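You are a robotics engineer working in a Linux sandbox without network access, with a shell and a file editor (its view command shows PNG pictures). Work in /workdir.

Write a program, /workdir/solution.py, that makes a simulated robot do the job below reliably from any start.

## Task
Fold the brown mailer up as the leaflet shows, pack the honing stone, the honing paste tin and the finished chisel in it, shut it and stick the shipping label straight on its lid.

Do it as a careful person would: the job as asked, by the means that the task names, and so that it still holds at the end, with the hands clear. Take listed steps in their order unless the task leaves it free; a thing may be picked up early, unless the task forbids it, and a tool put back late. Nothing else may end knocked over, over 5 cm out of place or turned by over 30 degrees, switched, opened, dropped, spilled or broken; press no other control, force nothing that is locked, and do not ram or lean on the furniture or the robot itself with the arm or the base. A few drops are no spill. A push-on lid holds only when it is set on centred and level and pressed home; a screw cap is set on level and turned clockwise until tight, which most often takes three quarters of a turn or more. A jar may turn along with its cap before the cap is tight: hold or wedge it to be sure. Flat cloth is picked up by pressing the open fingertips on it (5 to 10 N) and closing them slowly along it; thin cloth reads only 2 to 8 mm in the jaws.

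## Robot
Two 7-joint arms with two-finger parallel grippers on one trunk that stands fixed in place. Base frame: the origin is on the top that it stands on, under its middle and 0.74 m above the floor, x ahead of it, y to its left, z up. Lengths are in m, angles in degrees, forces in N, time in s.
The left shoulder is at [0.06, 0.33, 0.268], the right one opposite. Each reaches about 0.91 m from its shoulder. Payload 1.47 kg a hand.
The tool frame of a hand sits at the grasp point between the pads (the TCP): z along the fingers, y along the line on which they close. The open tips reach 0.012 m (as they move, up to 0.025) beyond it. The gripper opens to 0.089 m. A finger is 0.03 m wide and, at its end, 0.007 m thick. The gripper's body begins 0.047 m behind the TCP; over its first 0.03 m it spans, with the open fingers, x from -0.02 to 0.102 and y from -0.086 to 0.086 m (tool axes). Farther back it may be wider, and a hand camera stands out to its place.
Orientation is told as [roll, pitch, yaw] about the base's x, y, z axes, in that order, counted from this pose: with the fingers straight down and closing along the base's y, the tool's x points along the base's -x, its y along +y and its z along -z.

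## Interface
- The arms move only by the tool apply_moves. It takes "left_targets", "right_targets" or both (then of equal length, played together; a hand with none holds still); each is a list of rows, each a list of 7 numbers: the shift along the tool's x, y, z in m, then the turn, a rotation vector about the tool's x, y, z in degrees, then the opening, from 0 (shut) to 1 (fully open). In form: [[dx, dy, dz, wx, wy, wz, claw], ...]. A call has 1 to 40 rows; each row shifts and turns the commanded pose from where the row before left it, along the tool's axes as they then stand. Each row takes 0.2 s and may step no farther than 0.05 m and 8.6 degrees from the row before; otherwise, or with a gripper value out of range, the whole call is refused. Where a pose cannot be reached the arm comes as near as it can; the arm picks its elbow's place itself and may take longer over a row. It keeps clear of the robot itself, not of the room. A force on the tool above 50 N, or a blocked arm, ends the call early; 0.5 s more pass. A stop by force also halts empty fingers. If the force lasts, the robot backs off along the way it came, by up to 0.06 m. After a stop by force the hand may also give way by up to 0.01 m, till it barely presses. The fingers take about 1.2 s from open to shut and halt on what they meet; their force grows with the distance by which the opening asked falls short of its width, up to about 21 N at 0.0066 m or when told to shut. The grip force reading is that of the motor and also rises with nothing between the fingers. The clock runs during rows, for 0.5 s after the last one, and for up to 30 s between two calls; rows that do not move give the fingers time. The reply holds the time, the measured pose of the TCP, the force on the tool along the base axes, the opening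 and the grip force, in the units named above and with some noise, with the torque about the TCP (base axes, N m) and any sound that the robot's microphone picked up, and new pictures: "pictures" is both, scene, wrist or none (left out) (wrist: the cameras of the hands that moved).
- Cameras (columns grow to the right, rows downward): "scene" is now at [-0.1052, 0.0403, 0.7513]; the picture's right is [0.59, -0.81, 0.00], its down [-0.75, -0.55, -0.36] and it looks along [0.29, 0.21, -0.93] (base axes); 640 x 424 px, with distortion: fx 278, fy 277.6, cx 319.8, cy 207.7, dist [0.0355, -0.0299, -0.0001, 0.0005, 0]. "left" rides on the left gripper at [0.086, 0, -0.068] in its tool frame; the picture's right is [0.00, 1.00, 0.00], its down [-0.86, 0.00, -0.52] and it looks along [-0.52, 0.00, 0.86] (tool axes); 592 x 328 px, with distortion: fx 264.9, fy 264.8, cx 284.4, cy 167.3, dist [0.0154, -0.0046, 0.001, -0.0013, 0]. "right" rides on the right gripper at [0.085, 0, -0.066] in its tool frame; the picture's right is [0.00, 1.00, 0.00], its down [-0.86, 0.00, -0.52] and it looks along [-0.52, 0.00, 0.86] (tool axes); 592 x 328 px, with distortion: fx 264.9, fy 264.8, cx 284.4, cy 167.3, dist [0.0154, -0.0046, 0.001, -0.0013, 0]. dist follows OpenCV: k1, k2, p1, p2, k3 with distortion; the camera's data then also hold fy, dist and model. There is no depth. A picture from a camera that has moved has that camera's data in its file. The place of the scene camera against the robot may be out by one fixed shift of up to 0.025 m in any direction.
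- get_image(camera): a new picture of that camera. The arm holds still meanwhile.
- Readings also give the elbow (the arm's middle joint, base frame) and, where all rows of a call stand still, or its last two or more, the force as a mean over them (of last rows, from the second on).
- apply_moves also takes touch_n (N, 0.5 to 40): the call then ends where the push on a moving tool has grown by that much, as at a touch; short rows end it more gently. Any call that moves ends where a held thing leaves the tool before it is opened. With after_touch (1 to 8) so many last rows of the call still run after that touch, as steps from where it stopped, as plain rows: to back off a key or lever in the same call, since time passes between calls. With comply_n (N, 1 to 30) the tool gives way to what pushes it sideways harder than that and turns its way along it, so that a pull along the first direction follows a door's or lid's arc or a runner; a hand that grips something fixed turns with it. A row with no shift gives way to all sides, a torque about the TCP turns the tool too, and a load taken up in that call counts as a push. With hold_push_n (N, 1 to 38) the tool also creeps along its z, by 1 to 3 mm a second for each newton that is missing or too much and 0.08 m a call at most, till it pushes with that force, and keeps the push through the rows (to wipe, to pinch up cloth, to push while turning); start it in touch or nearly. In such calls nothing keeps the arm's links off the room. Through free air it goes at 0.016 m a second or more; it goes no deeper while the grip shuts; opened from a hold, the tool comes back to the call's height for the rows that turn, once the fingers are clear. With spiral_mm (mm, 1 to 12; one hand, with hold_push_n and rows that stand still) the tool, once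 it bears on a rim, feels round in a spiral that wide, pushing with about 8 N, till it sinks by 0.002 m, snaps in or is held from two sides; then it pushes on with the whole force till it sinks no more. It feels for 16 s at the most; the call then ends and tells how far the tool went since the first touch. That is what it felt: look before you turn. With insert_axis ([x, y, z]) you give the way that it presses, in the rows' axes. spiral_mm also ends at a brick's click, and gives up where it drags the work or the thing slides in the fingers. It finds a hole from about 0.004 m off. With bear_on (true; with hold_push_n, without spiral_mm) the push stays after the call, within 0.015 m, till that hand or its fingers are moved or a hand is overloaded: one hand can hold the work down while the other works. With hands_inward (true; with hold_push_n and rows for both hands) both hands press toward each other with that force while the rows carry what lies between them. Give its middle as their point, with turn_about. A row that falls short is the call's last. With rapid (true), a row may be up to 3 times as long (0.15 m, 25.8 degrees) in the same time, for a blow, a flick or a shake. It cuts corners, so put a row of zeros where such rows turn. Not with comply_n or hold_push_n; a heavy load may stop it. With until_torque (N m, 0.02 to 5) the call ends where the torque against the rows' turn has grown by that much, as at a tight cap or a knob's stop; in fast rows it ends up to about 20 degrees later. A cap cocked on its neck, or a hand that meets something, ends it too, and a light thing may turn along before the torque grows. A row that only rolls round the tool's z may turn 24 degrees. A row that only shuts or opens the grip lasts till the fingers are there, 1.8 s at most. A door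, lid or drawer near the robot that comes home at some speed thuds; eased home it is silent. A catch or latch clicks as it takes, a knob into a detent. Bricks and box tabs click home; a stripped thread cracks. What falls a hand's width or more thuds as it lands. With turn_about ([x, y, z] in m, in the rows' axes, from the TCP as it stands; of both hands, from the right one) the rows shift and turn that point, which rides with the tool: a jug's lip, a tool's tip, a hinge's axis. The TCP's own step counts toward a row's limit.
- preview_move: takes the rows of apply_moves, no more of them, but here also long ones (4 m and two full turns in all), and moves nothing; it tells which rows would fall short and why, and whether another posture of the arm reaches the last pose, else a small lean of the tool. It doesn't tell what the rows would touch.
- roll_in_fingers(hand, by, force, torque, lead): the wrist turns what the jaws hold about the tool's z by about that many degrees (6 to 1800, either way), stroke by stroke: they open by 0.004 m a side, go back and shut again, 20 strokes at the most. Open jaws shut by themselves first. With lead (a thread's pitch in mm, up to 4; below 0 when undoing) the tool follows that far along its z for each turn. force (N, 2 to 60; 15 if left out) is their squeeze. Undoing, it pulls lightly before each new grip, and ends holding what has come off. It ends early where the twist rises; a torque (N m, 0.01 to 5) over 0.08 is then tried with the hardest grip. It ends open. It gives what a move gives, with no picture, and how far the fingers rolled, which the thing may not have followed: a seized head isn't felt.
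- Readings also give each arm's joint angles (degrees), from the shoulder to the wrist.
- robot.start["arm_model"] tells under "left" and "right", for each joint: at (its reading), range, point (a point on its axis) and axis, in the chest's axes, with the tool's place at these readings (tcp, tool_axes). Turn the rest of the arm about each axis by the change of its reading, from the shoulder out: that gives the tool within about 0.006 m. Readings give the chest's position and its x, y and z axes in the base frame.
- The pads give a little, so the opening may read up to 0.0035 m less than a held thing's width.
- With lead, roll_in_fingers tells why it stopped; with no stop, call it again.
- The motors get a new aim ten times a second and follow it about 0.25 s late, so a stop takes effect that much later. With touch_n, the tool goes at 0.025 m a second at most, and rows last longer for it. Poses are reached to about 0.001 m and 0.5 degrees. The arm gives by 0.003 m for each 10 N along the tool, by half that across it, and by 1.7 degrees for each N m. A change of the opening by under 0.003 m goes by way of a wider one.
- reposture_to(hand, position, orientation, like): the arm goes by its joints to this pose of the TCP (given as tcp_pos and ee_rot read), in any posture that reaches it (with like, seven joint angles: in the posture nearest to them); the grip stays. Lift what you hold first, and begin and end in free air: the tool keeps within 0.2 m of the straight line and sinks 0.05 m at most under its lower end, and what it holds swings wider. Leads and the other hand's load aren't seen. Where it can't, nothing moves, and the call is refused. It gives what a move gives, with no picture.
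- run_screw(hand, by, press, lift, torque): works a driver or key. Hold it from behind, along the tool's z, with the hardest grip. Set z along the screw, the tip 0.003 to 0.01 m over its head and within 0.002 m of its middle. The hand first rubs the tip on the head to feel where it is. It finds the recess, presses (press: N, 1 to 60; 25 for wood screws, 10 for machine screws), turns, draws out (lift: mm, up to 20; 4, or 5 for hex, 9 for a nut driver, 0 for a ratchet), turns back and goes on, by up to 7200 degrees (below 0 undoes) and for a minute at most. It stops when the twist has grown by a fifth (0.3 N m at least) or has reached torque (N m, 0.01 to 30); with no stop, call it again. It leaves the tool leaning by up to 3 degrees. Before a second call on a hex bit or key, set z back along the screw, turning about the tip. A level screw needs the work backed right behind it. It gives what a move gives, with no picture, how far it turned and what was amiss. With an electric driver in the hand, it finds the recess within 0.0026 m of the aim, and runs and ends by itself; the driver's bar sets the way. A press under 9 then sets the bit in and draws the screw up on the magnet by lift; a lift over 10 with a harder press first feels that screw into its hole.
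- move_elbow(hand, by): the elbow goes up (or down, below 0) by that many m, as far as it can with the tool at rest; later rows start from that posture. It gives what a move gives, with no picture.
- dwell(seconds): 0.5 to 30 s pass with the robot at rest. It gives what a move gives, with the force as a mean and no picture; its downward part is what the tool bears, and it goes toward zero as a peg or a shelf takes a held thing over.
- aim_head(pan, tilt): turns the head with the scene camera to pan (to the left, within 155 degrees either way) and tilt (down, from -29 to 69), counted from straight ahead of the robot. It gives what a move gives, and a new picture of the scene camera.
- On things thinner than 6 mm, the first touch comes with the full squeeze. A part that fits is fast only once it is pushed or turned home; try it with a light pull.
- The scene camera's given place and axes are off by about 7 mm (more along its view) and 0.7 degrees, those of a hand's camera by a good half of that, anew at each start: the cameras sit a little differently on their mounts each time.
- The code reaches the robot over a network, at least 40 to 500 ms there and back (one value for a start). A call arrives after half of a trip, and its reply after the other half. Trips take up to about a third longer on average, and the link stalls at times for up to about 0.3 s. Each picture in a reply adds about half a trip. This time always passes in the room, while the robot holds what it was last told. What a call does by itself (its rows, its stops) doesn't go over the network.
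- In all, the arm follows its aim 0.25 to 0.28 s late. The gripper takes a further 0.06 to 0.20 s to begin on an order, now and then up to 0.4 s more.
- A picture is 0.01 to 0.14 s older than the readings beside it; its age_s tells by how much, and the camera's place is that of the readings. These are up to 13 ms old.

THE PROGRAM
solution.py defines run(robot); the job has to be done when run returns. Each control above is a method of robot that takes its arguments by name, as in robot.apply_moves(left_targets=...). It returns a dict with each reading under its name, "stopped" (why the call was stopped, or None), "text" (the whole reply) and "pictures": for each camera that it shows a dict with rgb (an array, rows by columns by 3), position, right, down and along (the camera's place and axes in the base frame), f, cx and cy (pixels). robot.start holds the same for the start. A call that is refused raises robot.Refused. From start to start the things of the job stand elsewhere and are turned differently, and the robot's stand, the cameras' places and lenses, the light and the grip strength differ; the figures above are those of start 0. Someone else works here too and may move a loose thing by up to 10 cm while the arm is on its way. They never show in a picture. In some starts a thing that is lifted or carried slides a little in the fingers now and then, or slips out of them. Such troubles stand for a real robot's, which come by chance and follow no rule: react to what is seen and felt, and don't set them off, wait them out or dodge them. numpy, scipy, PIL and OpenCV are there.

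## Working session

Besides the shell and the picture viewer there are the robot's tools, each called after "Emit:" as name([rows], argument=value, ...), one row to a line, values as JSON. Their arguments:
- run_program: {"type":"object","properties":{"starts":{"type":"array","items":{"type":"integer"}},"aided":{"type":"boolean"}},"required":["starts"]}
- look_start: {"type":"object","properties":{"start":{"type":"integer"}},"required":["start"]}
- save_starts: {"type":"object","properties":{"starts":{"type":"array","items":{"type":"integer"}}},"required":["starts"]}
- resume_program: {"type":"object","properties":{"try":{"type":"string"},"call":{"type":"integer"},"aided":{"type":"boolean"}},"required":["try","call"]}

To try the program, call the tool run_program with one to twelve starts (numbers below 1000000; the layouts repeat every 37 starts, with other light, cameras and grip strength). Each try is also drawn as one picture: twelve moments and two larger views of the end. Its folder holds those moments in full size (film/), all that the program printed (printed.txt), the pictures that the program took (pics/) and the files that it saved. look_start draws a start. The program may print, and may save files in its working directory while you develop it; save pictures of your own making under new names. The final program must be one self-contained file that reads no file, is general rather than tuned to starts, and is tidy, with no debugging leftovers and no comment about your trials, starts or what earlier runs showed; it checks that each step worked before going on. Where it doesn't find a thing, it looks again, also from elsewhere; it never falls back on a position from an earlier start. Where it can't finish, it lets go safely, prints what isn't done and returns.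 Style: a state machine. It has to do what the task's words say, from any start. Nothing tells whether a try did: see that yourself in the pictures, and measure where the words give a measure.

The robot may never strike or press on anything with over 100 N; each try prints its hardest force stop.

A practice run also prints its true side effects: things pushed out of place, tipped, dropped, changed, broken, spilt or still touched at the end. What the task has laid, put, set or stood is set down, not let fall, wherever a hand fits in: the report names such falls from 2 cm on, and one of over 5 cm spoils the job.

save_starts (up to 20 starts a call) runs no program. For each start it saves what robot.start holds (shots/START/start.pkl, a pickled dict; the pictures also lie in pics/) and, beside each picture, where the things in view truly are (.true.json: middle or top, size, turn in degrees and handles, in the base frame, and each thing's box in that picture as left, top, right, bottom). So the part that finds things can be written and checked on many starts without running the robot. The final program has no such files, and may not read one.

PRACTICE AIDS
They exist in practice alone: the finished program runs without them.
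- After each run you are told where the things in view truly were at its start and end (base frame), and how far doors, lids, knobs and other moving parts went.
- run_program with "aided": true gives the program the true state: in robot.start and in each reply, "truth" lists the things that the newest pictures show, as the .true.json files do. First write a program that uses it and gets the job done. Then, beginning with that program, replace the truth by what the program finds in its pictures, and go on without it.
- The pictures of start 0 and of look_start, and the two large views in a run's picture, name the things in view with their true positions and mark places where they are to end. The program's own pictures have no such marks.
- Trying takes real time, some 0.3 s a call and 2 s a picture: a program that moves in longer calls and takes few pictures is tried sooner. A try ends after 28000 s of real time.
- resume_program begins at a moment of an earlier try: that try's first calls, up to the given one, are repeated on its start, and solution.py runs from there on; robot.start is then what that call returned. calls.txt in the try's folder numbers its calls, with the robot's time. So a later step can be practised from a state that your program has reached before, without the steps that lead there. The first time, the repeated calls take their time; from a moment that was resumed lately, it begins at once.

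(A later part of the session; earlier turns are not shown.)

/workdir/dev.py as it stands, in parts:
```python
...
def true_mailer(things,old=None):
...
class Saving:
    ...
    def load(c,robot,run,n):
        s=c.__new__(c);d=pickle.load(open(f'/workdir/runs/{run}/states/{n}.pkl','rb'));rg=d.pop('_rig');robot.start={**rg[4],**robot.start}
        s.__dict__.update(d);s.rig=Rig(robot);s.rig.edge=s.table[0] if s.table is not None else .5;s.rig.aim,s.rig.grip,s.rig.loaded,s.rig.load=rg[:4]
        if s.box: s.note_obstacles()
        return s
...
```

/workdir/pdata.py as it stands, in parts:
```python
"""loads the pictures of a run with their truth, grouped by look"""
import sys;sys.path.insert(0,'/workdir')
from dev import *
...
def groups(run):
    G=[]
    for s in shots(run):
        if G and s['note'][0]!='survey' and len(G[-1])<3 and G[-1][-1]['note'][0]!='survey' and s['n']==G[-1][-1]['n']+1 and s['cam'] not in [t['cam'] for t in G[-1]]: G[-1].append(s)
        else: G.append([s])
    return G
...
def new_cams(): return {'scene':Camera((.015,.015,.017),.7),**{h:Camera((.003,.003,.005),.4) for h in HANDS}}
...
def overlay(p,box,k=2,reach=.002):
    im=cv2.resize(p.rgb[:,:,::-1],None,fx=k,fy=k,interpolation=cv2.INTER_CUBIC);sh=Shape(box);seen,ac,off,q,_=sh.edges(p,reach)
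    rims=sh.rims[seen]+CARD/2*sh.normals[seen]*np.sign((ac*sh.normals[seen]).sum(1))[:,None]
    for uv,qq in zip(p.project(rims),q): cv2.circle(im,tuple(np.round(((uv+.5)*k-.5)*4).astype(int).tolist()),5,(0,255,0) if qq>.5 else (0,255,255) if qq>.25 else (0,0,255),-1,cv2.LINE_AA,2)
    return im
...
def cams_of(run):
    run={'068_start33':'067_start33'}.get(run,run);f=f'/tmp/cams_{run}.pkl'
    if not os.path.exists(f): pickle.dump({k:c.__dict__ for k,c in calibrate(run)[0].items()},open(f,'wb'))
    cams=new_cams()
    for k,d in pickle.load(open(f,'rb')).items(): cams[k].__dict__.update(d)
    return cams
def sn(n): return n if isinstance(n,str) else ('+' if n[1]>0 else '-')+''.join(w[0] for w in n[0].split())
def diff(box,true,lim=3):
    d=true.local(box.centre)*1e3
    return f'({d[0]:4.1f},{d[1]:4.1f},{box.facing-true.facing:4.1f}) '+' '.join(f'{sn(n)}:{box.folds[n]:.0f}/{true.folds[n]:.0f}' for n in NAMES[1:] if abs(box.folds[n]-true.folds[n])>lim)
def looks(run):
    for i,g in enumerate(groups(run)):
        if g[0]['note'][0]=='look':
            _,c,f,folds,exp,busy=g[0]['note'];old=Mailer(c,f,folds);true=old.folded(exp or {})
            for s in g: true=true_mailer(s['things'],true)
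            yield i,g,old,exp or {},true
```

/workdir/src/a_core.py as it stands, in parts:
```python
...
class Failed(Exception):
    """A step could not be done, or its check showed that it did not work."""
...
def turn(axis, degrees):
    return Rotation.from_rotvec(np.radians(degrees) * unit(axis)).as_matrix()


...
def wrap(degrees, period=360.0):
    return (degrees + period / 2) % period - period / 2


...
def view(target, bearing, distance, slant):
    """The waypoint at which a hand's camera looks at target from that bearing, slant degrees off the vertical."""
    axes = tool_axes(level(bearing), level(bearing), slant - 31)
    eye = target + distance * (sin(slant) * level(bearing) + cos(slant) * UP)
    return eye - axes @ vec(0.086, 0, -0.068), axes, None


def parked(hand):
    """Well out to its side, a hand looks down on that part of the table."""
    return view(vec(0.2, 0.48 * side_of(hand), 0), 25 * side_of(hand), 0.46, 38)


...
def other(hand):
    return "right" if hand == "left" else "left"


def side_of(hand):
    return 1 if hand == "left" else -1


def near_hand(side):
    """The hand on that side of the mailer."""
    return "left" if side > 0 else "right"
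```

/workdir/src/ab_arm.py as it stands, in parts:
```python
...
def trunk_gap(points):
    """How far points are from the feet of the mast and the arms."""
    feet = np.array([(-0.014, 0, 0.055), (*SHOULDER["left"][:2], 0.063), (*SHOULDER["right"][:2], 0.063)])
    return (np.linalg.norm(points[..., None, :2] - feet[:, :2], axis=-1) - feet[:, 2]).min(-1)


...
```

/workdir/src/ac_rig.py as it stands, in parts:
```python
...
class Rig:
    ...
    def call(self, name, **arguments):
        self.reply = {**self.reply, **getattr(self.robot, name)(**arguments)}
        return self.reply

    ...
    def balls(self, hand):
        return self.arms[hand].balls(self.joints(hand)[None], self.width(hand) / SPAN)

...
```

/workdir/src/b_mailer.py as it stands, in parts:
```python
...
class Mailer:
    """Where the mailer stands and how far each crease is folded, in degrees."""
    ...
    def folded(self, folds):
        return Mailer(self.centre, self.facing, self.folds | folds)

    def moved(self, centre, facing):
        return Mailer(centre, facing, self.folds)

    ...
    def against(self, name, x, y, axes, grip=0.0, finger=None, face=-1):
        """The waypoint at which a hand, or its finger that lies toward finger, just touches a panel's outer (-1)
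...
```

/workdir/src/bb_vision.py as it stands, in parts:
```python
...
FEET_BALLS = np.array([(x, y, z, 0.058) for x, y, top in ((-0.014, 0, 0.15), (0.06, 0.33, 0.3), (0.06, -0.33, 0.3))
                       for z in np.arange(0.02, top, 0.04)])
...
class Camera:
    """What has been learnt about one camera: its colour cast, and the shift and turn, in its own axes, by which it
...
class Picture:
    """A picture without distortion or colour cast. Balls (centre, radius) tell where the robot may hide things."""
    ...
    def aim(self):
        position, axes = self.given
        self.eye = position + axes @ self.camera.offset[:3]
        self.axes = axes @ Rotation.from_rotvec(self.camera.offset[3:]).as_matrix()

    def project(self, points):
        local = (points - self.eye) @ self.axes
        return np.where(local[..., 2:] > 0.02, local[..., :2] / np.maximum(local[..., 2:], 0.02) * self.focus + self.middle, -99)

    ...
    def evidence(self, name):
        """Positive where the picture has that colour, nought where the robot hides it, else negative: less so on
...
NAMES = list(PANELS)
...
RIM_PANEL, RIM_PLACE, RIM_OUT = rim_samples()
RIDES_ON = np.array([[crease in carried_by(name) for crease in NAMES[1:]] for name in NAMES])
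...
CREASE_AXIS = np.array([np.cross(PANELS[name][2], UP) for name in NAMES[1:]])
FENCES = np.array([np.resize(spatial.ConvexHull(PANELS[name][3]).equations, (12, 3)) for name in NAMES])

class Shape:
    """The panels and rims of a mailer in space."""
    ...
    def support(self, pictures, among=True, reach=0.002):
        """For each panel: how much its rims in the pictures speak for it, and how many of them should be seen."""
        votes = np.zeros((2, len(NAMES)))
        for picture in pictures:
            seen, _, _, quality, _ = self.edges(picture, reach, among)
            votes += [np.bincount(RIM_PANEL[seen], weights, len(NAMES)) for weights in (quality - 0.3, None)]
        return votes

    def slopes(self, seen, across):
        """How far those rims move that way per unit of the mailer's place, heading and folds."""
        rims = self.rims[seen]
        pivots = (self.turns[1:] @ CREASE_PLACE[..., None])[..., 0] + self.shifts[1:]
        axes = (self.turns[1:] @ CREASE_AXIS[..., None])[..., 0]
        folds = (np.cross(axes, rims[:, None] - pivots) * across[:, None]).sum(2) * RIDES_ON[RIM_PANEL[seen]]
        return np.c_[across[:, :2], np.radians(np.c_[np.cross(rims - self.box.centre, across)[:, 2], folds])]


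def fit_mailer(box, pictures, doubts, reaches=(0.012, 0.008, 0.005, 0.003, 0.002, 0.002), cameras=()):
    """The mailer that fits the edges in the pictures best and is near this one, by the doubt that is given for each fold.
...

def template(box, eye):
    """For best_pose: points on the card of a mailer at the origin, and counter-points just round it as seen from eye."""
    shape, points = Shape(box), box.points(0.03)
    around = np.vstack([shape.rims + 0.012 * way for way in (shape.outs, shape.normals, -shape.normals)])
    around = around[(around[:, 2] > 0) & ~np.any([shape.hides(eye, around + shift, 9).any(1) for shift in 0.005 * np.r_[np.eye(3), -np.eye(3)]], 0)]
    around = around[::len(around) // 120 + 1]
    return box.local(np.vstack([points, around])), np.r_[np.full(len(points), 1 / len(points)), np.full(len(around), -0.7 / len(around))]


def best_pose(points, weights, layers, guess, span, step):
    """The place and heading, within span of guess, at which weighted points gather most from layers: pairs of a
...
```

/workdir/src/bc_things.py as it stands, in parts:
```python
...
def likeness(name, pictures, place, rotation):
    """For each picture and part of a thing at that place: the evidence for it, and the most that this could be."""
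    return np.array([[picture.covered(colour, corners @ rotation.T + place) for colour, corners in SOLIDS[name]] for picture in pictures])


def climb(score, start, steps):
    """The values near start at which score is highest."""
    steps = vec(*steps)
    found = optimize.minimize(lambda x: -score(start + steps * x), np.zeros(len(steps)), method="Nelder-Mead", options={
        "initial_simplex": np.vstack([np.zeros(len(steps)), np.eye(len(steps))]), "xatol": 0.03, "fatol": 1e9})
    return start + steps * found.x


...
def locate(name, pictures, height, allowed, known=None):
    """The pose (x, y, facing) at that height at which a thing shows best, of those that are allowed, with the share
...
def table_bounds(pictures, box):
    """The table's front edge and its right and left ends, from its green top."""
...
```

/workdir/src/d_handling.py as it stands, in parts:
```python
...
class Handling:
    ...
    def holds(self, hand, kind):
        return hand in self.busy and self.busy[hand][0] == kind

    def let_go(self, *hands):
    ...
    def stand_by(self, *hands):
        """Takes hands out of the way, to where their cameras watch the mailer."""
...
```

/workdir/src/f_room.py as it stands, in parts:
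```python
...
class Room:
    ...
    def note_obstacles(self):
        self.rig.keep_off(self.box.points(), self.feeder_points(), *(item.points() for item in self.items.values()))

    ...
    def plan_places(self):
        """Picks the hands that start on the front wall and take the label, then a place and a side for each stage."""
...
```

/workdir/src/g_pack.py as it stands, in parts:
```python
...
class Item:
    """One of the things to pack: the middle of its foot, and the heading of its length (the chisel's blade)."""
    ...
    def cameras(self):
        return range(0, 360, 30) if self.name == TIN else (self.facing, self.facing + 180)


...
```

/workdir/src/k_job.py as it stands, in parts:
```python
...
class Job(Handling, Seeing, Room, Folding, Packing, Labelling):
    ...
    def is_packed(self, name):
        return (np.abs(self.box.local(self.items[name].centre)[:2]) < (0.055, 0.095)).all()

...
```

```bash
cd /workdir; python - <<'E'
import sys;sys.path.insert(0,'/workdir')
from tools.sub import sub
sub('src/bb_vision.py','''    def slopes(self, seen, across):''','''    def merit(self, pictures, among=True, reach=0.002):
        """How much these rims, and the card's colour within the whole outline, speak for this shape."""
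        total = self.support(pictures, among, reach)[0].sum()
        corners = CORNERS @ self.turns[..., :2].transpose(0, 2, 1) + self.shifts[:, None]
        for picture in pictures:
            mask = np.zeros(picture.light.shape, np.uint8)
            for pixels in picture.project(corners):
                if (pixels != -99).all():
                    cv2.fillConvexPoly(mask, (pixels * 4).astype(np.int32), 1, shift=2)
            scale = np.linalg.norm(picture.eye - self.box.centre) / picture.focus[0] / 0.016
            total += cv2.mean(picture.evidence("card"), mask)[0] * cv2.countNonZero(mask) * scale ** 2
        return total

    def slopes(self, seen, across):''')
sub('src/bb_vision.py','''FENCES = np.array''','''CORNERS = np.array([np.pad(PANELS[name][3], ((0, 6 - len(PANELS[name][3])), (0, 0)), "edge") for name in NAMES])
FOLD_RANGES = {"front": (0, 110), "back": (0, 100), "lid": (-30, 100), "tuck": (0, 110), "front ear": (-48, 110),
               "back ear": (-24, 110), "outer": (0, 95), "top": (0, 100), "inner": (0, 110), "wing": (0, 110)}
FENCES = np.array''')
sub('src/bb_vision.py','''def template(box, eye):''','''def other_folds(box, name):
    """The mailer with that crease at each angle that it can have, alone and with the next crease going along."""
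    kind, side = (name, 0) if name in FOLD_RANGES else name
    angles = np.arange(*FOLD_RANGES[kind], {"back": 2.5, "lid": 3, "outer": 4}.get(kind, 6))
    found = [box.folded({name: angle}) for angle in angles]
    for crease, rate in {"back": [("lid", -1)], "top": [(("inner", side), 1)]}.get(kind, []):
        found += [box.folded({name: angle, crease: box.folds[crease] + rate * (angle - box.folds[name])}) for angle in angles[::2]]
    return found


def track_mailer(box, expected, settled, pictures):
    """The mailer as the pictures show it, after work that should have brought the expected folds; and how well they
    bear it out. Other folds are tried for those creases, and for any that the pictures speak against."""
    def fitted(guess, loose):
        doubts = {name: 0.3 if name in settled else 8 if name in loose else 3 for name in NAMES}
        shape = Shape(fit_mailer(guess, pictures, doubts))
        return shape, shape.merit(pictures)

    shape, merit = fitted(box.folded(expected), expected)
    for _ in range(2):
        before, (votes, counts) = merit, shape.support(pictures)
        if votes.sum() < 0.1 * counts.sum():
            points, weights = template(shape.box, pictures[0].eye - shape.box.centre)
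            pose = best_pose(points, weights, [(picture, picture.evidence("card")) for picture in pictures],
                             (*box.centre[:2], box.facing), (0.12, 0.12, 40), 0.03)[0]
            shape, merit = max((shape, merit), fitted(shape.box.moved(pose[:2], pose[2]), expected), key=lambda fit: fit[1])
            votes, counts = shape.support(pictures)
        for name, riders in zip(NAMES[1:], RIDES_ON.T):
            if name in expected or (name not in settled and votes[riders].sum() < 0.12 * (counts[riders].sum() - 8)):
                guess = max(other_folds(shape.box, name), key=lambda trial: Shape(trial).merit(pictures, riders[RIM_PANEL], 0.004))
                if abs(guess.folds[name] - shape.box.folds[name]) > 4:
                    trial = fitted(guess, [*expected, name])
                    if trial[1] > merit + 4:
                        shape, merit = trial
                        votes, counts = shape.support(pictures)
        if merit == before:
            break
    return shape.box, votes.sum() / max(counts.sum(), 30)


def template(box, eye):''')
E
cat > /tmp/ev2.py <<'E'
import sys;sys.path.insert(0,'/workdir')
from pdata import *
mode=sys.argv[1];rng=np.random.default_rng(0)
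def settled(b): return {(k,s) for s in SIDES if b.folds['outer',s]>80 and b.folds['top',s]+b.folds['inner',s]>160 for k in('front ear','back ear')}
for run in sys.argv[2:]:
    cams=cams_of(run);L=list(looks(run));T=[]
    for k,(i,g,old,exp,true) in enumerate(L):
        if mode=='f':
            if k+1>=len(L) or not L[k+1][3]: continue
            old,exp=true,L[k+1][3]
        if mode=='m':
            if k%4: continue
            old=true.moved(true.centre+rng.uniform(-.07,.07,3),true.facing+rng.uniform(-20,20));exp={}
        if mode=='p':
            if not exp: continue
            exp={n:true.folds[n]+rng.uniform(-15,15) for n in exp}
        t=time.process_time();P=[picture(s,cams) for s in g]
        box,q=track_mailer(old,exp,settled(old)-set(exp),P);T.append(time.process_time()-t)
        d=diff(box,true,5);bad=not d.endswith(') ') or np.linalg.norm(box.centre-true.centre)>.002 or abs(box.facing-true.facing)>.8 or q<.15
        if bad: print(i,g[0]['n'],f'{T[-1]:.1f}s q {q:.2f}',d,{sn(n):round(v) for n,v in exp.items()})
    print(run,len(T),'looks',np.mean(T).round(1),'s')
E
(python /tmp/ev2.py n 067_start33 068_start33 > /tmp/o1.txt; python /tmp/ev2.py m 067_start33 067_start5 >/tmp/o3.txt) & python /tmp/ev2.py n 067_start8 067_start19 067_start5 > /tmp/o2.txt;  python /tmp/ev2.py f 067_start33 067_start5 > /tmp/o4.txt; wait; tail -n 40 /tmp/o[1-4].txt
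```

```text
==> /tmp/o1.txt <==
14 73 2.4s q 0.44 ( 0.7, 0.7,-0.2) lid:9/3 {'front': 65, 'back': 31, 'lid': 3}
20 123 1.8s q 0.39 ( 1.9, 0.8,-0.2)  {'back': 70, 'lid': 5}
21 126 0.4s q 0.40 ( 1.8, 0.8,-0.2)  {}
22 133 0.5s q 0.32 (-0.3, 1.4, 0.0) lid:16/10 -w:-4/2 {}
24 144 4.8s q 0.28 ( 0.1, 0.8,-0.1) +w:15/0 {'+be': 88, 'back': 55}
25 151 4.1s q 0.33 (-0.0, 1.6, 0.1) +w:15/0 {'+fe': 88, 'back': 55}
28 173 3.3s q 0.33 ( 0.9,-0.4,-0.4) back:50/55 {'-be': 88, 'back': 55}
29 180 4.6s q 0.32 (-0.3,-0.2,-0.2) +w:15/0 -w:9/1 {'-fe': 88, 'back': 55}
35 229 1.4s q 0.38 (-0.2, 0.5,-0.1) -fe:85/90 -i:13/6 {'-o': 89, '-t': 10, '-i': 10}
44 308 1.8s q 0.40 (-0.0, 0.8,-0.0) -w:70/87 {'-w': 87, 'lid': -6}
46 322 1.6s q 0.41 (-0.0,-0.3, 0.2) -i:102/96 {}
50 360 1.6s q 0.41 ( 0.4,-0.1, 0.1) +t:-4/82 -w:75/85 {}
61 456 0.5s q 0.45 ( 0.8, 0.5,-0.1) tuck:74/53 {}
067_start33 52 looks 1.3 s
3 33 2.0s q 0.57 ( 0.6, 0.5, 0.1) lid:88/96 {'back': 87, 'lid': 94, 'tuck': 90}
5 48 0.4s q 0.55 ( 0.8, 0.3,-0.0) lid:88/96 {}
9 97 0.5s q 0.55 (-0.0, 0.9, 0.0) lid:88/96 {}
068_start33 6 looks 1.0 s

==> /tmp/o2.txt <==
16 86 7.6s q 0.32 (-0.6,-0.3,-0.4) front:73/46 back:-3/15 lid:10/3 {'front': 47, 'back': 31, 'lid': 3}
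17 96 3.2s q 0.34 ( 5.2, 0.1, 0.1) front:39/46 back:2/15 +fe:30/0 {}
18 106 2.2s q 0.33 ( 2.7, 0.0,-0.2) front:76/46 back:-0/15 {}
067_start8 10 looks 1.9 s
17 106 2.3s q 0.26 ( 3.6, 0.7, 0.0) front:73/46 back:0/7 +fe:13/0 -fe:5/-0 {}
18 116 2.0s q 0.24 ( 3.9, 1.0, 0.3) front:77/46 back:0/7 {}
19 126 2.4s q 0.23 ( 4.2, 1.2, 0.5) front:77/46 back:0/7 {}
067_start19 10 looks 1.6 s
14 77 2.5s q 0.44 (-0.1, 0.9,-0.0) lid:10/3 {'front': 65, 'back': 31, 'lid': 3}
15 81 0.4s q 0.46 ( 0.5, 1.3, 0.2) lid:8/3 {}
16 86 1.8s q 0.44 ( 0.5, 1.3, 0.2) lid:10/3 {'front': 47, 'back': 31, 'lid': 3}
21 129 16.8s q -0.53 (-207.1,-233.8, 2.5) front:107/92 back:95/70 lid:85/5 tuck:101/0 +fe:108/-37 +be:96/0 +o:91/-0 +t:84/-0 +i:85/1 +w:84/0 -fe:-2/-37 -be:54/0 -o:95/0 -t:90/-0 -i:96/-0 {'back': 70, 'lid': 5}
22 133 10.5s q -0.15 (121.1,139.6,31.9) back:98/70 lid:100/5 +be:90/0 +o:72/-0 -be:67/0 -o:87/0 {}
23 144 8.1s q -0.06 (147.8,135.0,16.6) front:105/92 back:99/70 lid:102/5 +be:90/0 +o:72/-0 -be:70/0 -o:88/0 -w:59/0 {}
24 148 9.6s q -0.16 (112.4,139.2,33.7) back:98/70 lid:100/5 +be:96/0 +o:80/-0 -be:71/0 -o:87/0 {}
25 159 9.5s q -0.03 (151.0,132.9,16.9) front:106/92 back:97/70 lid:101/5 +be:90/0 +o:72/-0 -be:72/0 -o:87/0 -t:41/-0 -w:63/0 {}
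26 163 8.5s q -0.05 (147.7,134.7,16.2) back:99/70 lid:103/5 +be:102/0 +o:84/-0 -be:71/0 -o:88/0 -w:62/0 {}
27 174 8.9s q -0.06 (148.2,134.4,16.6) front:106/92 back:99/70 lid:103/5 +be:90/0 +o:72/-0 -be:71/0 -o:88/0 -w:60/0 {}
067_start5 19 looks 4.3 s

==> /tmp/o3.txt <==
21 126 2.3s q 0.38 ( 1.7, 0.6,-0.2) lid:16/10 +w:-5/0 -w:-5/2 {}
25 151 2.7s q 0.34 (-0.0, 1.6, 0.1) +w:15/0 {}
29 180 4.1s q 0.32 (-0.3,-0.2,-0.2) +w:15/0 -w:10/1 {}
37 240 3.9s q 0.37 (-0.5,-2.1,-0.1)  {}
53 386 1.1s q 0.46 (-0.4, 0.0,-0.1) -w:72/85 {}
067_start33 13 looks 2.2 s
21 129 7.2s q -0.02 (106.9,133.9,16.8) back:78/70 lid:-15/5 +be:84/0 +o:92/-0 -be:70/0 -o:88/0 -w:81/0 {}
25 159 12.0s q -0.06 (117.6,137.5,32.5) front:0/92 back:76/70 tuck:108/0 +fe:72/-37 +o:88/-0 +t:72/-0 +i:73/1 -be:68/0 -o:91/0 -t:90/-0 -w:108/0 {}
067_start5 5 looks 4.7 s

==> /tmp/o4.txt <==
14 73 2.6s q 0.44 ( 0.6, 0.7,-0.2) lid:9/3 {'front': 47, 'back': 31, 'lid': 3}
17 90 3.7s q 0.27 (-0.1, 0.8, 0.1) -fe:-26/0 {'front': 90, '+fe': -34, '-fe': -34}
28 173 4.5s q 0.32 ( 0.8,-0.4,-0.3) back:50/55 -fe:74/-34 {'-fe': 88, 'back': 55}
30 187 4.3s q 0.38 ( 0.2, 0.4,-0.1) +w:12/0 {'back': 84}
33 211 3.0s q 0.42 (-0.6, 0.3, 0.2) lid:4/10 {'lid': -14}
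38 253 5.7s q 0.38 (-0.1, 0.3,-0.2) +t:65/75 {'+w': 64, 'lid': -4}
43 297 3.0s q 0.43 (-0.3,-0.4,-0.1) back:77/84 lid:10/-2 tuck:4/-1 {'-w': 87, 'lid': -6}
46 322 3.5s q 0.41 ( 0.0,-0.4, 0.2) +t:96/82 {'lid': -17, 'tuck': 52}
067_start33 21 looks 3.7 s
15 81 2.6s q 0.47 ( 0.3, 1.2, 0.2) lid:10/3 {'front': 47, 'back': 31, 'lid': 3}
067_start5 6 looks 3.1 s
```

```bash
cd /workdir; cat > /tmp/ov.py <<'E'
import sys;sys.path.insert(0,'/workdir')
from pdata import *
rows=[]
for a in sys.argv[1:]:
    run,i=a.split(':');cams=cams_of(run)
    for k,g,old,exp,true in looks(run):
        if k==int(i):
            P=[picture(s,cams) for s in g];rows.append(np.hstack([cv2.resize(overlay(p,true,1),(592,340)) for p in P]))
            print(a,[(t['centre'],t['tilt']) for s in g[:1] for t in s['things'] if t['name']=='brown mailer'],old.centre,true.centre,round(Shape(true).merit(P)),Shape(true).support(P).sum(1))
cv2.imwrite('v/a.png',np.vstack(rows))
E
python /tmp/ov.py 067_start8:16 067_start19:18 067_start5:21 067_start33:24
```

```text
067_start8:16 [([0.325, 0.158, 0.018], 15)] [0.3244 0.1586 0.    ] [0.3244 0.158  0.    ] 848 [-54.5506 492.    ]
067_start19:18 [([0.324, -0.193, 0.019], 16)] [ 0.3275 -0.1918  0.    ] [ 0.3232 -0.1926  0.    ] 1080 [-28.7762 611.    ]
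067_start5:21 [([0.661, -0.102, -0.651], 137)] [ 0.3594 -0.161   0.    ] [ 0.661 -0.102  0.   ] -931 [-234.3327  656.    ]
067_start33:24 [([0.366, 0.161, 0.002], 1)] [0.3655 0.1613 0.    ] [0.3655 0.1617 0.    ] 985 [154.2752 571.    ]
```

View /workdir/v/a.png

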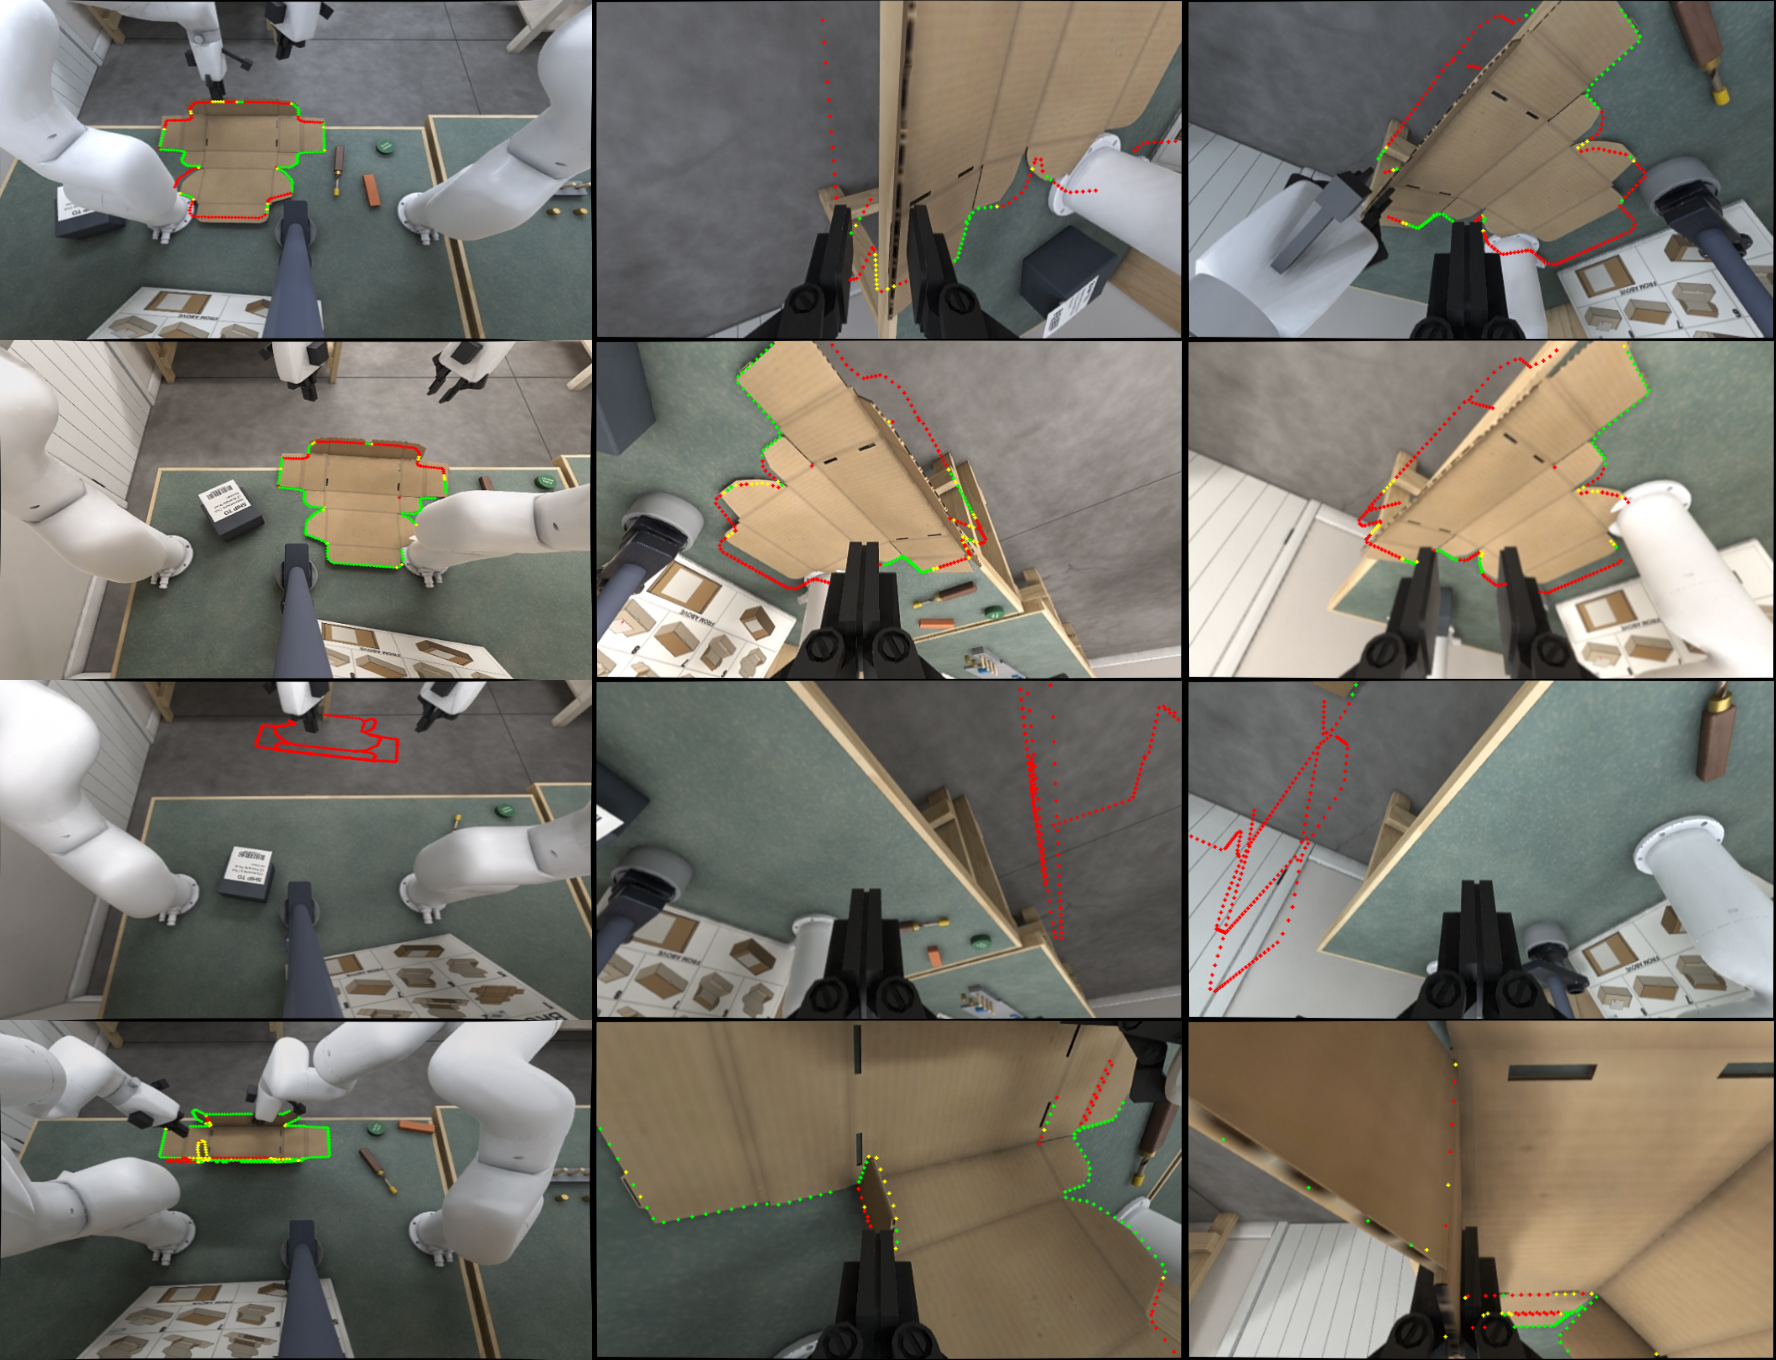

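```bash
cd /workdir; cat shots/*/pics/*.json 2>/dev/null | grep -o '"model": "[^"]*"' | sort | uniq -c; python - <<'E'
import pickle
from collections import Counter
c=Counter()
for n in range(37):
    s=pickle.load(open(f'/workdir/shots/{n}/start.pkl','rb'))
    for k,p in s['pictures'].items(): c[k,p['rgb'].shape,p.get('model'),'fy' in p,round(p['f']/20)*20]+=1
print(c)
E
cat tools/fake.py | head -90; cat v/why.py
```

```text
    111 "model": "radial"
Counter({('right', (328, 592, 3), 'radial', True, 260): 37, ('left', (328, 592, 3), 'radial', True, 260): 37, ('scene', (424, 640, 3), 'radial', True, 280): 16, ('scene', (424, 640, 3), 'radial', True, 300): 10, ('scene', (424, 640, 3), 'radial', True, 320): 7, ('scene', (424, 640, 3), 'radial', True, 340): 4})
"""kinematic stand-in for the robot: checks routes and plans on all layouts"""
import sys;sys.path.insert(0,'/workdir');sys.path.insert(0,'/workdir/tools')
import os;os.environ['OMP_NUM_THREADS']='1';os.environ['OPENBLAS_NUM_THREADS']='1'
from dev import *
import json,traceback
def truth(s):
    T={}
    for f in sorted(glob.glob(f'/workdir/shots/{s}/pics/*.true.json')):
        d=json.load(open(f))
        for t in (d if isinstance(d,list) else d.get('things',d)): T[t['name']]=t
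    T.setdefault(TIN,dict(name=TIN,centre=(.3,-.55,.009),yaw=0));T.setdefault(CHISEL,dict(name=CHISEL,centre=(.3,-.55,.009),yaw=0))
    return T
LAB={1:(.15,.5,0),2:(.1,.55,10),7:(.2,.55,-10),8:(.08,.52,0),34:(.1,.55,20)}
class Fake:
    def __init__(s,n):
        s.start=pickle.load(open(f'/workdir/shots/{n}/start.pkl','rb'));s.arm={h:Arm(h,s.start) for h in HANDS};s.q={h:np.radians(s.start[h+'_joint angles']) for h in HANDS}
        s.cmd={h:tuple(a[0] for a in s.arm[h].chain(s.q[h][None])[:2]) for h in HANDS};s.w={h:.089 for h in HANDS};s.t=0;s.n=0;s.start={**s.start,**s.rep(),'pictures':None};s.worst=[1,1]
    def rep(s,stopped=None):
        r={'stopped':stopped,'text':''};s.n+=1
        for h in HANDS:
            p,R=s.cmd[h];r.update({h+'_tcp_pos':p,h+'_ee_rot':Rotation.from_matrix(R@HOME_AXES.T).as_euler('xyz',degrees=True),h+'_gripper_width':s.w[h],h+'_wrist_force':[0,0,0],h+'_joint angles':np.degrees(s.q[h])})
        return r
    def apply_moves(s,**k):
        names=[];fr=sys._getframe(1);L={}
        while fr: names.append(fr.f_code.co_name);L[names[-1]]=fr.f_locals;fr=fr.f_back
        part=1;stop=None
        if 'touch_n' in k:
            if 'press' in names: part=.6
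            elif 'pry' in names: part=.8 if 'floor' not in L['pry'] else 0.01
            elif 'set_down' in names or 'press_label' in names: part=.7
        for h in HANDS:
            rows=k.get(h+'_targets')
            if not rows: continue
            s.t+=.2*len(rows)*(1 if 'touch_n' not in k else 1.5)/(2 if len(k.get(other(h)+'_targets',[])) else 1)+.8
            if part<1: rows=rows[:int(len(rows)*part)];stop='changed by as much as was asked'
            P=[];p,R=s.cmd[h]
            for r in rows:
                assert np.linalg.norm(r[:3])<=.05 and np.linalg.norm(r[3:6])<=8.6 and 0<=r[6]<=1,(r,names)
                p=p+R@r[:3];R=R@Rotation.from_rotvec(np.radians(r[3:6])).as_matrix();P.append((p,R));s.w[h]=max(r[6]*SPAN,.003)
                if r[6]==0 and 'take' in names: s.w[h]=SIZES[L['take']['name']][1]
            if P: s.q[h]=s.arm[h].follow(s.q[h][None],P)[0][0,-1];s.cmd[h]=P[-1]
        return s.rep(stop)
    Refused=KeyError
    def move_elbow(s,hand,by):
        q=s.arm[hand].natural(s.cmd[hand][0][None],s.cmd[hand][1][None])[0][0];print('   elbow',np.degrees(s.q[hand]).round(),np.degrees(q).round());s.q[hand]=q;s.t+=2;return s.rep()
    def reposture_to(s,hand,position,orientation,like):
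        q=np.radians(like);s.t+=.6+np.abs(np.degrees(q-s.q[hand])).max()/45;s.q[hand]=q;s.cmd[hand]=(vec(*position),Rotation.from_euler('xyz',orientation,degrees=True).as_matrix()@HOME_AXES);s.swings=getattr(s,'swings',0)+1;return s.rep()
Fake.__module__="fake"
class Dry(Job):
    MOST_TRIES=3
    def begin(s,name):
        s.steps.append(name);s.tries[name]-=1;pickle.dump(s,open(f'/tmp/fake_{s.n}.pkl','wb'));s.tries[name]+=1
    def look(s,expected=None):
        if expected: s.box=s.box.folded(expected)
        s.note_obstacles();return s.box
    def find(s,name,hand): s.note_obstacles();return s.items[name]
    def find_label(s,hand):
        if s.label_state!='on its feeder' or len(s.rig.load[hand]): s.label=(s.box.at(*LABEL_SPOT,LID_TOP),s.box.facing)
        return s.label
    def recover(s):
        print('   ',s.n,s.steps[-1],[f.name+':'+str(f.lineno) for f in traceback.extract_tb(sys.exc_info()[2])][1:4],getattr(s.rig,'why',''));raise SystemExit
    def survey(s):
        T=truth(s.n);rig=s.rig;s.table=table_of(s.n);rig.edge=s.table[0];b=T['brown mailer'];s.box=Mailer(b['centre'],b['yaw']-90);s.items={k:item_of(T[k]) for k in ITEMS}
        t=T.get('shipping label');s.label=s.feeder=(vec(*t['centre']),t['yaw']-90) if t else (vec(*LAB[s.n][:2],.075),LAB[s.n][2])
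        rig.keep_off(np.array([(x,y,.09) for x in np.arange(0,.5,.04) for y in np.arange(-.8,.8,.04)]))
        for hand in sorted(HANDS,key=lambda h:-side_of(h)*rig.pose(h)[0][1]): rig.travel(hand,parked(hand))
        for hand in HANDS:
            k=side_of(hand);c=s.box.at(-.04,0)
            for b,d,sl in ((-25,.36,40),(100,.36,25),(40,.3,25)):
                try: rig.travel(hand,view(c,b*k,d,sl))
                except Failed as e: print('view',s.n,hand,b)
            s.go(hand,parked(hand))
        s.stand_by(*HANDS)
        t=time.process_time();import hashlib;key='/tmp/plan_%d_%s.pkl'%(s.n,hashlib.md5((open('/workdir/src/f_room.py').read()+open('/workdir/src/c_paths.py').read()+open('/workdir/src/ab_arm.py').read()).encode()).hexdigest())
        if os.path.exists(key): s.__dict__.update(pickle.load(open(key,'rb')))
        else: s.plan_places();pickle.dump({k:getattr(s,k) for k in 'places costs zones feeder_tree label_side front_side base_lean'.split()},open(key,'wb'))
        if '-q' not in sys.argv: print(s.n,f'{time.process_time()-t:.0f}s',s.front_side,s.base_lean,s.label_side,plan_text(s),flush=True)
        if '-p' in sys.argv: raise SystemExit
def one(n):
    f=Fake(n);j=Dry(f);j.n=n;j.steps=[];t=time.process_time()
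    if '-r' in sys.argv: j=pickle.load(open(f'/tmp/fake_{n}.pkl','rb'));f=j.rig.robot
    try: j.run();print('    ok',n,f'{f.t:.0f}s robot, {time.process_time()-t:.0f}s cpu, swings',getattr(f,'swings',0),[x[1][-5:] for x in j.steps if x[0]=='shift_aside'],flush=True)
    except SystemExit: sys.stdout.flush()
    except Exception: print(n,traceback.format_exc()[-900:],flush=True)
Dry.__module__='fake';sys.modules['fake']=sys.modules[__name__]
if __name__=='__main__':
    import multiprocessing as mp
    ns=[int(a) for a in sys.argv[1:] if a[0]!='-'] or range(37)
    with mp.Pool(2) as p: p.map(one,ns,1)
import sys;sys.path.insert(0,'/workdir/tools')
from fake import *
import fake
def travel(s,hand,goal,then=(),carrying=False):
    try: return OLD(s,hand,goal,then,carrying)
    except NoWay:
        arm=s.arms[hand];goal=rows_of((*s.aim[hand],s.grip[hand]),[goal],9,360)[-1]
        print('FAIL',[f.name for f in traceback.extract_stack()][-5:-1],hand,'from',s.aim[hand][0],np.degrees(s.joints(hand)).round(),'to',goal[0],goal[1][:,2],'other',s.aim[other(hand)][0],np.degrees(s.joints(other(hand))).round(),'fit',len(s.postures_for(hand,goal,then)))
        sw=vec(0,25,-25);j,off=arm.natural(np.tile(goal[0],(3,1)),np.tile(goal[1],(3,1,1)),sw);P,ok=arm.follow(j,[goal]+rows_of(goal,then,.06,15))
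        for k in range(3):
            g=s.gaps(hand,P[k,1:],goal[2]);print('    ',np.degrees(P[k,1]).round(),np.degrees(P[k,-1]).round(),off[k].round(3),ok[k].sum(),len(g),g.min(0).round(3),g.argmin(0))
        raise
OLD=Rig.travel;Rig.travel=travel
import multiprocessing as mp
with mp.Pool(2) as p: p.map(one,[int(a) for a in sys.argv[1:] if a[0]!='-'],1)
```

```bash
cd /workdir; cat > src/i_seeing.py <<'E'


# ---------------------------------------------------------------- looking

SURVEY_VIEWS = (-25, 0.36, 40), (100, 0.36, 25), (40, 0.3, 25)      # bearing, distance and slant, for the left hand
ENOUGH = {STONE: 0.35, TIN: 0.35, CHISEL: 0.3, "feeder": 0.65, "label": 0.6}        # of a thing must be seen to count


class Seeing:
    """Keeps what is known of the table up to date."""

    def snap(self, *names):
        """New pictures of these cameras."""
        hulls = {hand: np.c_[centres[0], radii] for hand in HANDS for centres, radii in [self.rig.balls(hand)]}
        return [Picture(self.cameras[name], self.rig.call("get_image", camera=name)["pictures"][name],
                        np.vstack([FEET_BALLS] + [hulls[hand][HAND_BALLS * (hand == name):] for hand in HANDS])) for name in names]

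    def snap_from(self, hand, waypoint):
        """As a list, the hand's picture from there; none if it cannot get there."""
        try:
            self.go(hand, waypoint)
        except NoWay:
            return []
        return self.snap(hand)

    def tour(self, near):
        """Pictures from one place after another, all over the table; first of the part near that y."""
        for y in sorted(np.linspace(self.table[1] + 0.15, self.table[2] - 0.15, 5), key=lambda y: abs(y - near)):
            hand = near_hand(y)
            self.stand_by(other(hand))
            self.let_go(hand)
            for x, bearing, slant in ((0.24, 0, 30), (0.15, 70, 30)):
                yield self.snap_from(hand, view(vec(x, y, 0), bearing * side_of(hand), 0.4, slant)) + self.snap("scene")

    def survey(self):
        """Finds the flat blank, fits the cameras to it, finds everything else and plans the work."""
        self.cameras = {"scene": Camera((0.015, 0.015, 0.017), 0.7)} | {hand: Camera((0.003, 0.003, 0.005), 0.4) for hand in HANDS}
        self.rig.call("aim_head", pan=0, tilt=69)
        for hand in sorted(HANDS, key=lambda hand: -side_of(hand) * self.rig.pose(hand)[0][1]):
            self.go(hand, parked(hand))
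        pictures = self.snap("scene", *HANDS)
        if self.tries["survey",] > 1:
            pictures += [picture for more in self.tour(0) for picture in more[:-1]]
        box = rough_blank(pictures)
        for hand in HANDS:
            for bearing, distance, slant in SURVEY_VIEWS:
                pictures += self.snap_from(hand, view(box.at(-0.04, 0), bearing * side_of(hand), distance, slant))
            self.go(hand, parked(hand))
        box, support = calibrated_blank(box, pictures)
        if support < 0.15:
            raise Failed("the mailer was not found")
        self.box, self.table = box, table_bounds(pictures, box)
        self.rig.edge = self.table[0]
        for name in (*ITEMS, "feeder"):
            self.search(name, pictures)
        self.plan_places()

    def look(self, expected=None):
        """Sees how the mailer stands, after work that should have brought the expected folds."""
        expected, before, pictures = expected or {}, self.box, self.snap("scene", *HANDS)
        box, support = track_mailer(before.folded(self.settled), expected, self.settled.keys() - expected.keys(), pictures)
        if support < 0.03:
            self.box = before.folded(expected)
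            raise Failed("the mailer is not seen as it should be")
        self.box = box
        for name in list(self.items):
            if not self.is_packed(name):
                self.spot(name, pictures, doubtful=True)
        self.note_obstacles()
        pressing = any(self.holds(hand, kind) for hand in HANDS for kind in ("base", "flat side", "side top"))
        if pressing and np.linalg.norm(box.at(0, 0.1) - before.at(0, 0.1)) + 0.002 * abs(box.facing - before.facing) > 0.025:
            raise Failed("the mailer has moved under the holding hand")
        return box

    def on_table(self, place):
        return -0.08 < place[0] < self.table[0] + 0.01 and self.table[1] - 0.02 < place[1] < self.table[2] + 0.02

    def spot(self, name, pictures, doubtful=False):
        """Notes where an item or the feeder is, if the pictures show it; from doubtful ones, only if it has moved."""
        if name == "feeder":
            pose, share = locate(name, pictures, LABEL_HEIGHT, lambda place: self.on_table(place) and trunk_gap(place) > 0.03)
            if share > ENOUGH[name]:
                self.label = self.feeder = vec(*pose[:2], LABEL_HEIGHT), pose[2]
            return share > ENOUGH[name]
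        known = self.items.get(name)
        pose, share = locate(name, pictures, CARD / 2, self.on_table, known and (*known.centre[:2], known.facing))
        if share > ENOUGH[name] + 0.15 * doubtful and not (doubtful and np.linalg.norm(pose[:2] - known.centre[:2]) < 0.015):
            card = self.box.points()
            lying = np.linalg.norm(card - vec(*pose[:2], 0), axis=1).min() < 0.016
            self.items[name] = Item(name, (*pose[:2], CARD * lying), pose[2])
        return share > ENOUGH[name]

    def search(self, name, pictures=None):
        """Looks for an item or the feeder in these pictures or in new ones, then from all over the table."""
        near = self.items[name].centre[1] if name in self.items else 0.3 if name == "feeder" else self.box.centre[1] - 0.1
        if not (pictures and self.spot(name, pictures) or self.spot(name, self.snap("scene", *HANDS))
                or any(self.spot(name, more) for more in self.tour(near))):
            raise Failed("the " + ("label" if name == "feeder" else name) + " was not found")
        self.note_obstacles()

    def find(self, name, hand):
        """Looks at an item or the feeder from where that hand is. Tells whether it was seen from there."""
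        seen = self.spot(name, self.snap(hand))
        if not seen:
            self.search(name)
        self.note_obstacles()
        return seen

    def slip(self, name, hand, place, rotation, pictures):
        """How far a thing that should be at that place and rotation in a hand's frame has slid between the pads: a
        shift and a turn about the TCP, in that frame; and whether it is seen there at all."""
        position, axes = self.rig.pose(hand)

        def parts(values):
            swing = turn(EY, values[2]) @ turn(EX, values[3] * (name == "label"))
            return likeness(name, pictures, position + axes @ (swing @ place + vec(values[0], 0, values[1])), axes @ swing @ rotation)

        doubts = vec(0.02, 0.008 if name == "label" else 0.003, 15, 15)
        most = parts(np.zeros(4))[..., 1].sum()
        values = climb(lambda values: parts(values)[..., 0].sum() / most - 0.05 * ((values / doubts) ** 2).sum(), np.zeros(4), doubts / 4)
        found = parts(values).sum(1)
        return vec(values[0], 0, values[1]), values[2], (found[:, 0] / found[:, 1]).max() > 0.25

    def spot_laid_label(self):
        """Notes where the label lies on the lid, if it is seen there."""
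        pose, share = locate("label", self.snap("scene", *HANDS), LID_TOP, lambda place: np.linalg.norm((place[:2] - self.box.centre[:2])) < 0.13)
        if share > ENOUGH["label"]:
            self.label = vec(*pose[:2], LID_TOP), self.box.facing + wrap(pose[2] - self.box.facing, 90)
        return share > ENOUGH["label"]
E
cat >> src/bb_vision.py <<'E'


def rough_blank(pictures, guess=(0.3, 0, 0), span=(0.2, 0.5, 180), step=0.04):
    pose = best_pose(*template(Mailer((0, 0), 0), UP), [(picture, picture.evidence("card")) for picture in pictures], guess, span, step)[0]
    return Mailer(pose[:2], pose[2])


def calibrated_blank(box, pictures):
    """Fits the flat blank and the cameras to each other; the first picture is the head's, whose place is known worst.
    Gives the blank and how well the pictures bear it out."""
    by_hands = rough_blank(pictures[1:], (*box.centre[:2], box.facing), (0.04, 0.04, 8), 0.02)
    by_head = rough_blank(pictures[:1], (*box.centre[:2], box.facing), (0.04, 0.04, 8), 0.02)
    pictures[0].camera.offset[:3] = (by_hands.centre - by_head.centre) @ pictures[0].axes
    pictures[0].aim()
    box = fit_mailer(by_hands, pictures, dict.fromkeys(NAMES, 0.01), (0.012, 0.012, 0.008, 0.005, 0.003, 0.002, 0.002, 0.002),
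                     list(dict.fromkeys(picture.camera for picture in pictures)))
    votes, counts = Shape(box).support(pictures).sum(1)
    return box, votes / max(counts, 30)
E
cat > /tmp/cal.py <<'E'
import sys;sys.path.insert(0,'/workdir')
from pdata import *
for run in sys.argv[1:]:
    G=groups(run);cams=new_cams();S=[g[0] for g in G if g[0]['note'][0]=='survey'];S=S[2:3]+S[:2]+S[3:];P=[picture(s,cams) for s in S];true=true_mailer(S[0]['things']);t=time.process_time()
    b=rough_blank(P[:3]);t1=time.process_time();b2,q=calibrated_blank(b,P)
    print(run,f'{t1-t:.1f}+{time.process_time()-t1:.1f}',diff(b,true),diff(b2,true),round(q,2),[((c.offset-cams_of(run)[k].offset)*1e3).round(1) for k,c in cams.items()])
E
python /tmp/cal.py 067_start33 067_start8 067_start19 067_start5
```

```text
067_start33 9.4+2.0 (-2.2,-10.2,-1.0)  (-0.5, 0.6,-0.1)  0.54 [array([-0. , -3.9, -1. , -4.9,  0.1, -0. ]), array([-0.1,  0.1, -0.1,  0.3,  0.3, -0. ]), array([ 0. ,  0.1, -0.2,  0.2,  0. ,  0.1])]
067_start8 9.5+1.9 (-4.4, 8.4,-0.9)  ( 0.3, 0.7,-0.1)  0.49 [array([-0.7, -1.4, -0.8, -1.7,  1. , -0.9]), array([-0.3,  0.1,  0.1,  0.1,  0.7, -0.5]), array([ 0. ,  0.1, -0.1,  0.5, -0.2, -0.5])]
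067_start19 9.0+2.0 (-6.4, 5.2, 0.3)  (-0.6, 0.4, 0.1)  0.37 [array([ 0.7, -0.9, -0.7, -1.4, -0.9, -0.1]), array([ 0. ,  0. , -0.2, -0.2, -0.3, -0.3]), array([-0.1, -0.1, -0. , -0.2,  0. , -0.2])]
067_start5 9.0+1.9 (-4.5,-0.5, 0.0)  ( 0.6, 0.8, 0.1)  0.46 [array([-0.4, -0.8, -0.1, -1. ,  0.4, -0.5]), array([-0.1,  0.2, -0.1,  0.5,  0.1,  0. ]), array([-0. , -0.1,  0. , -0. , -0.4, -0.8])]
```

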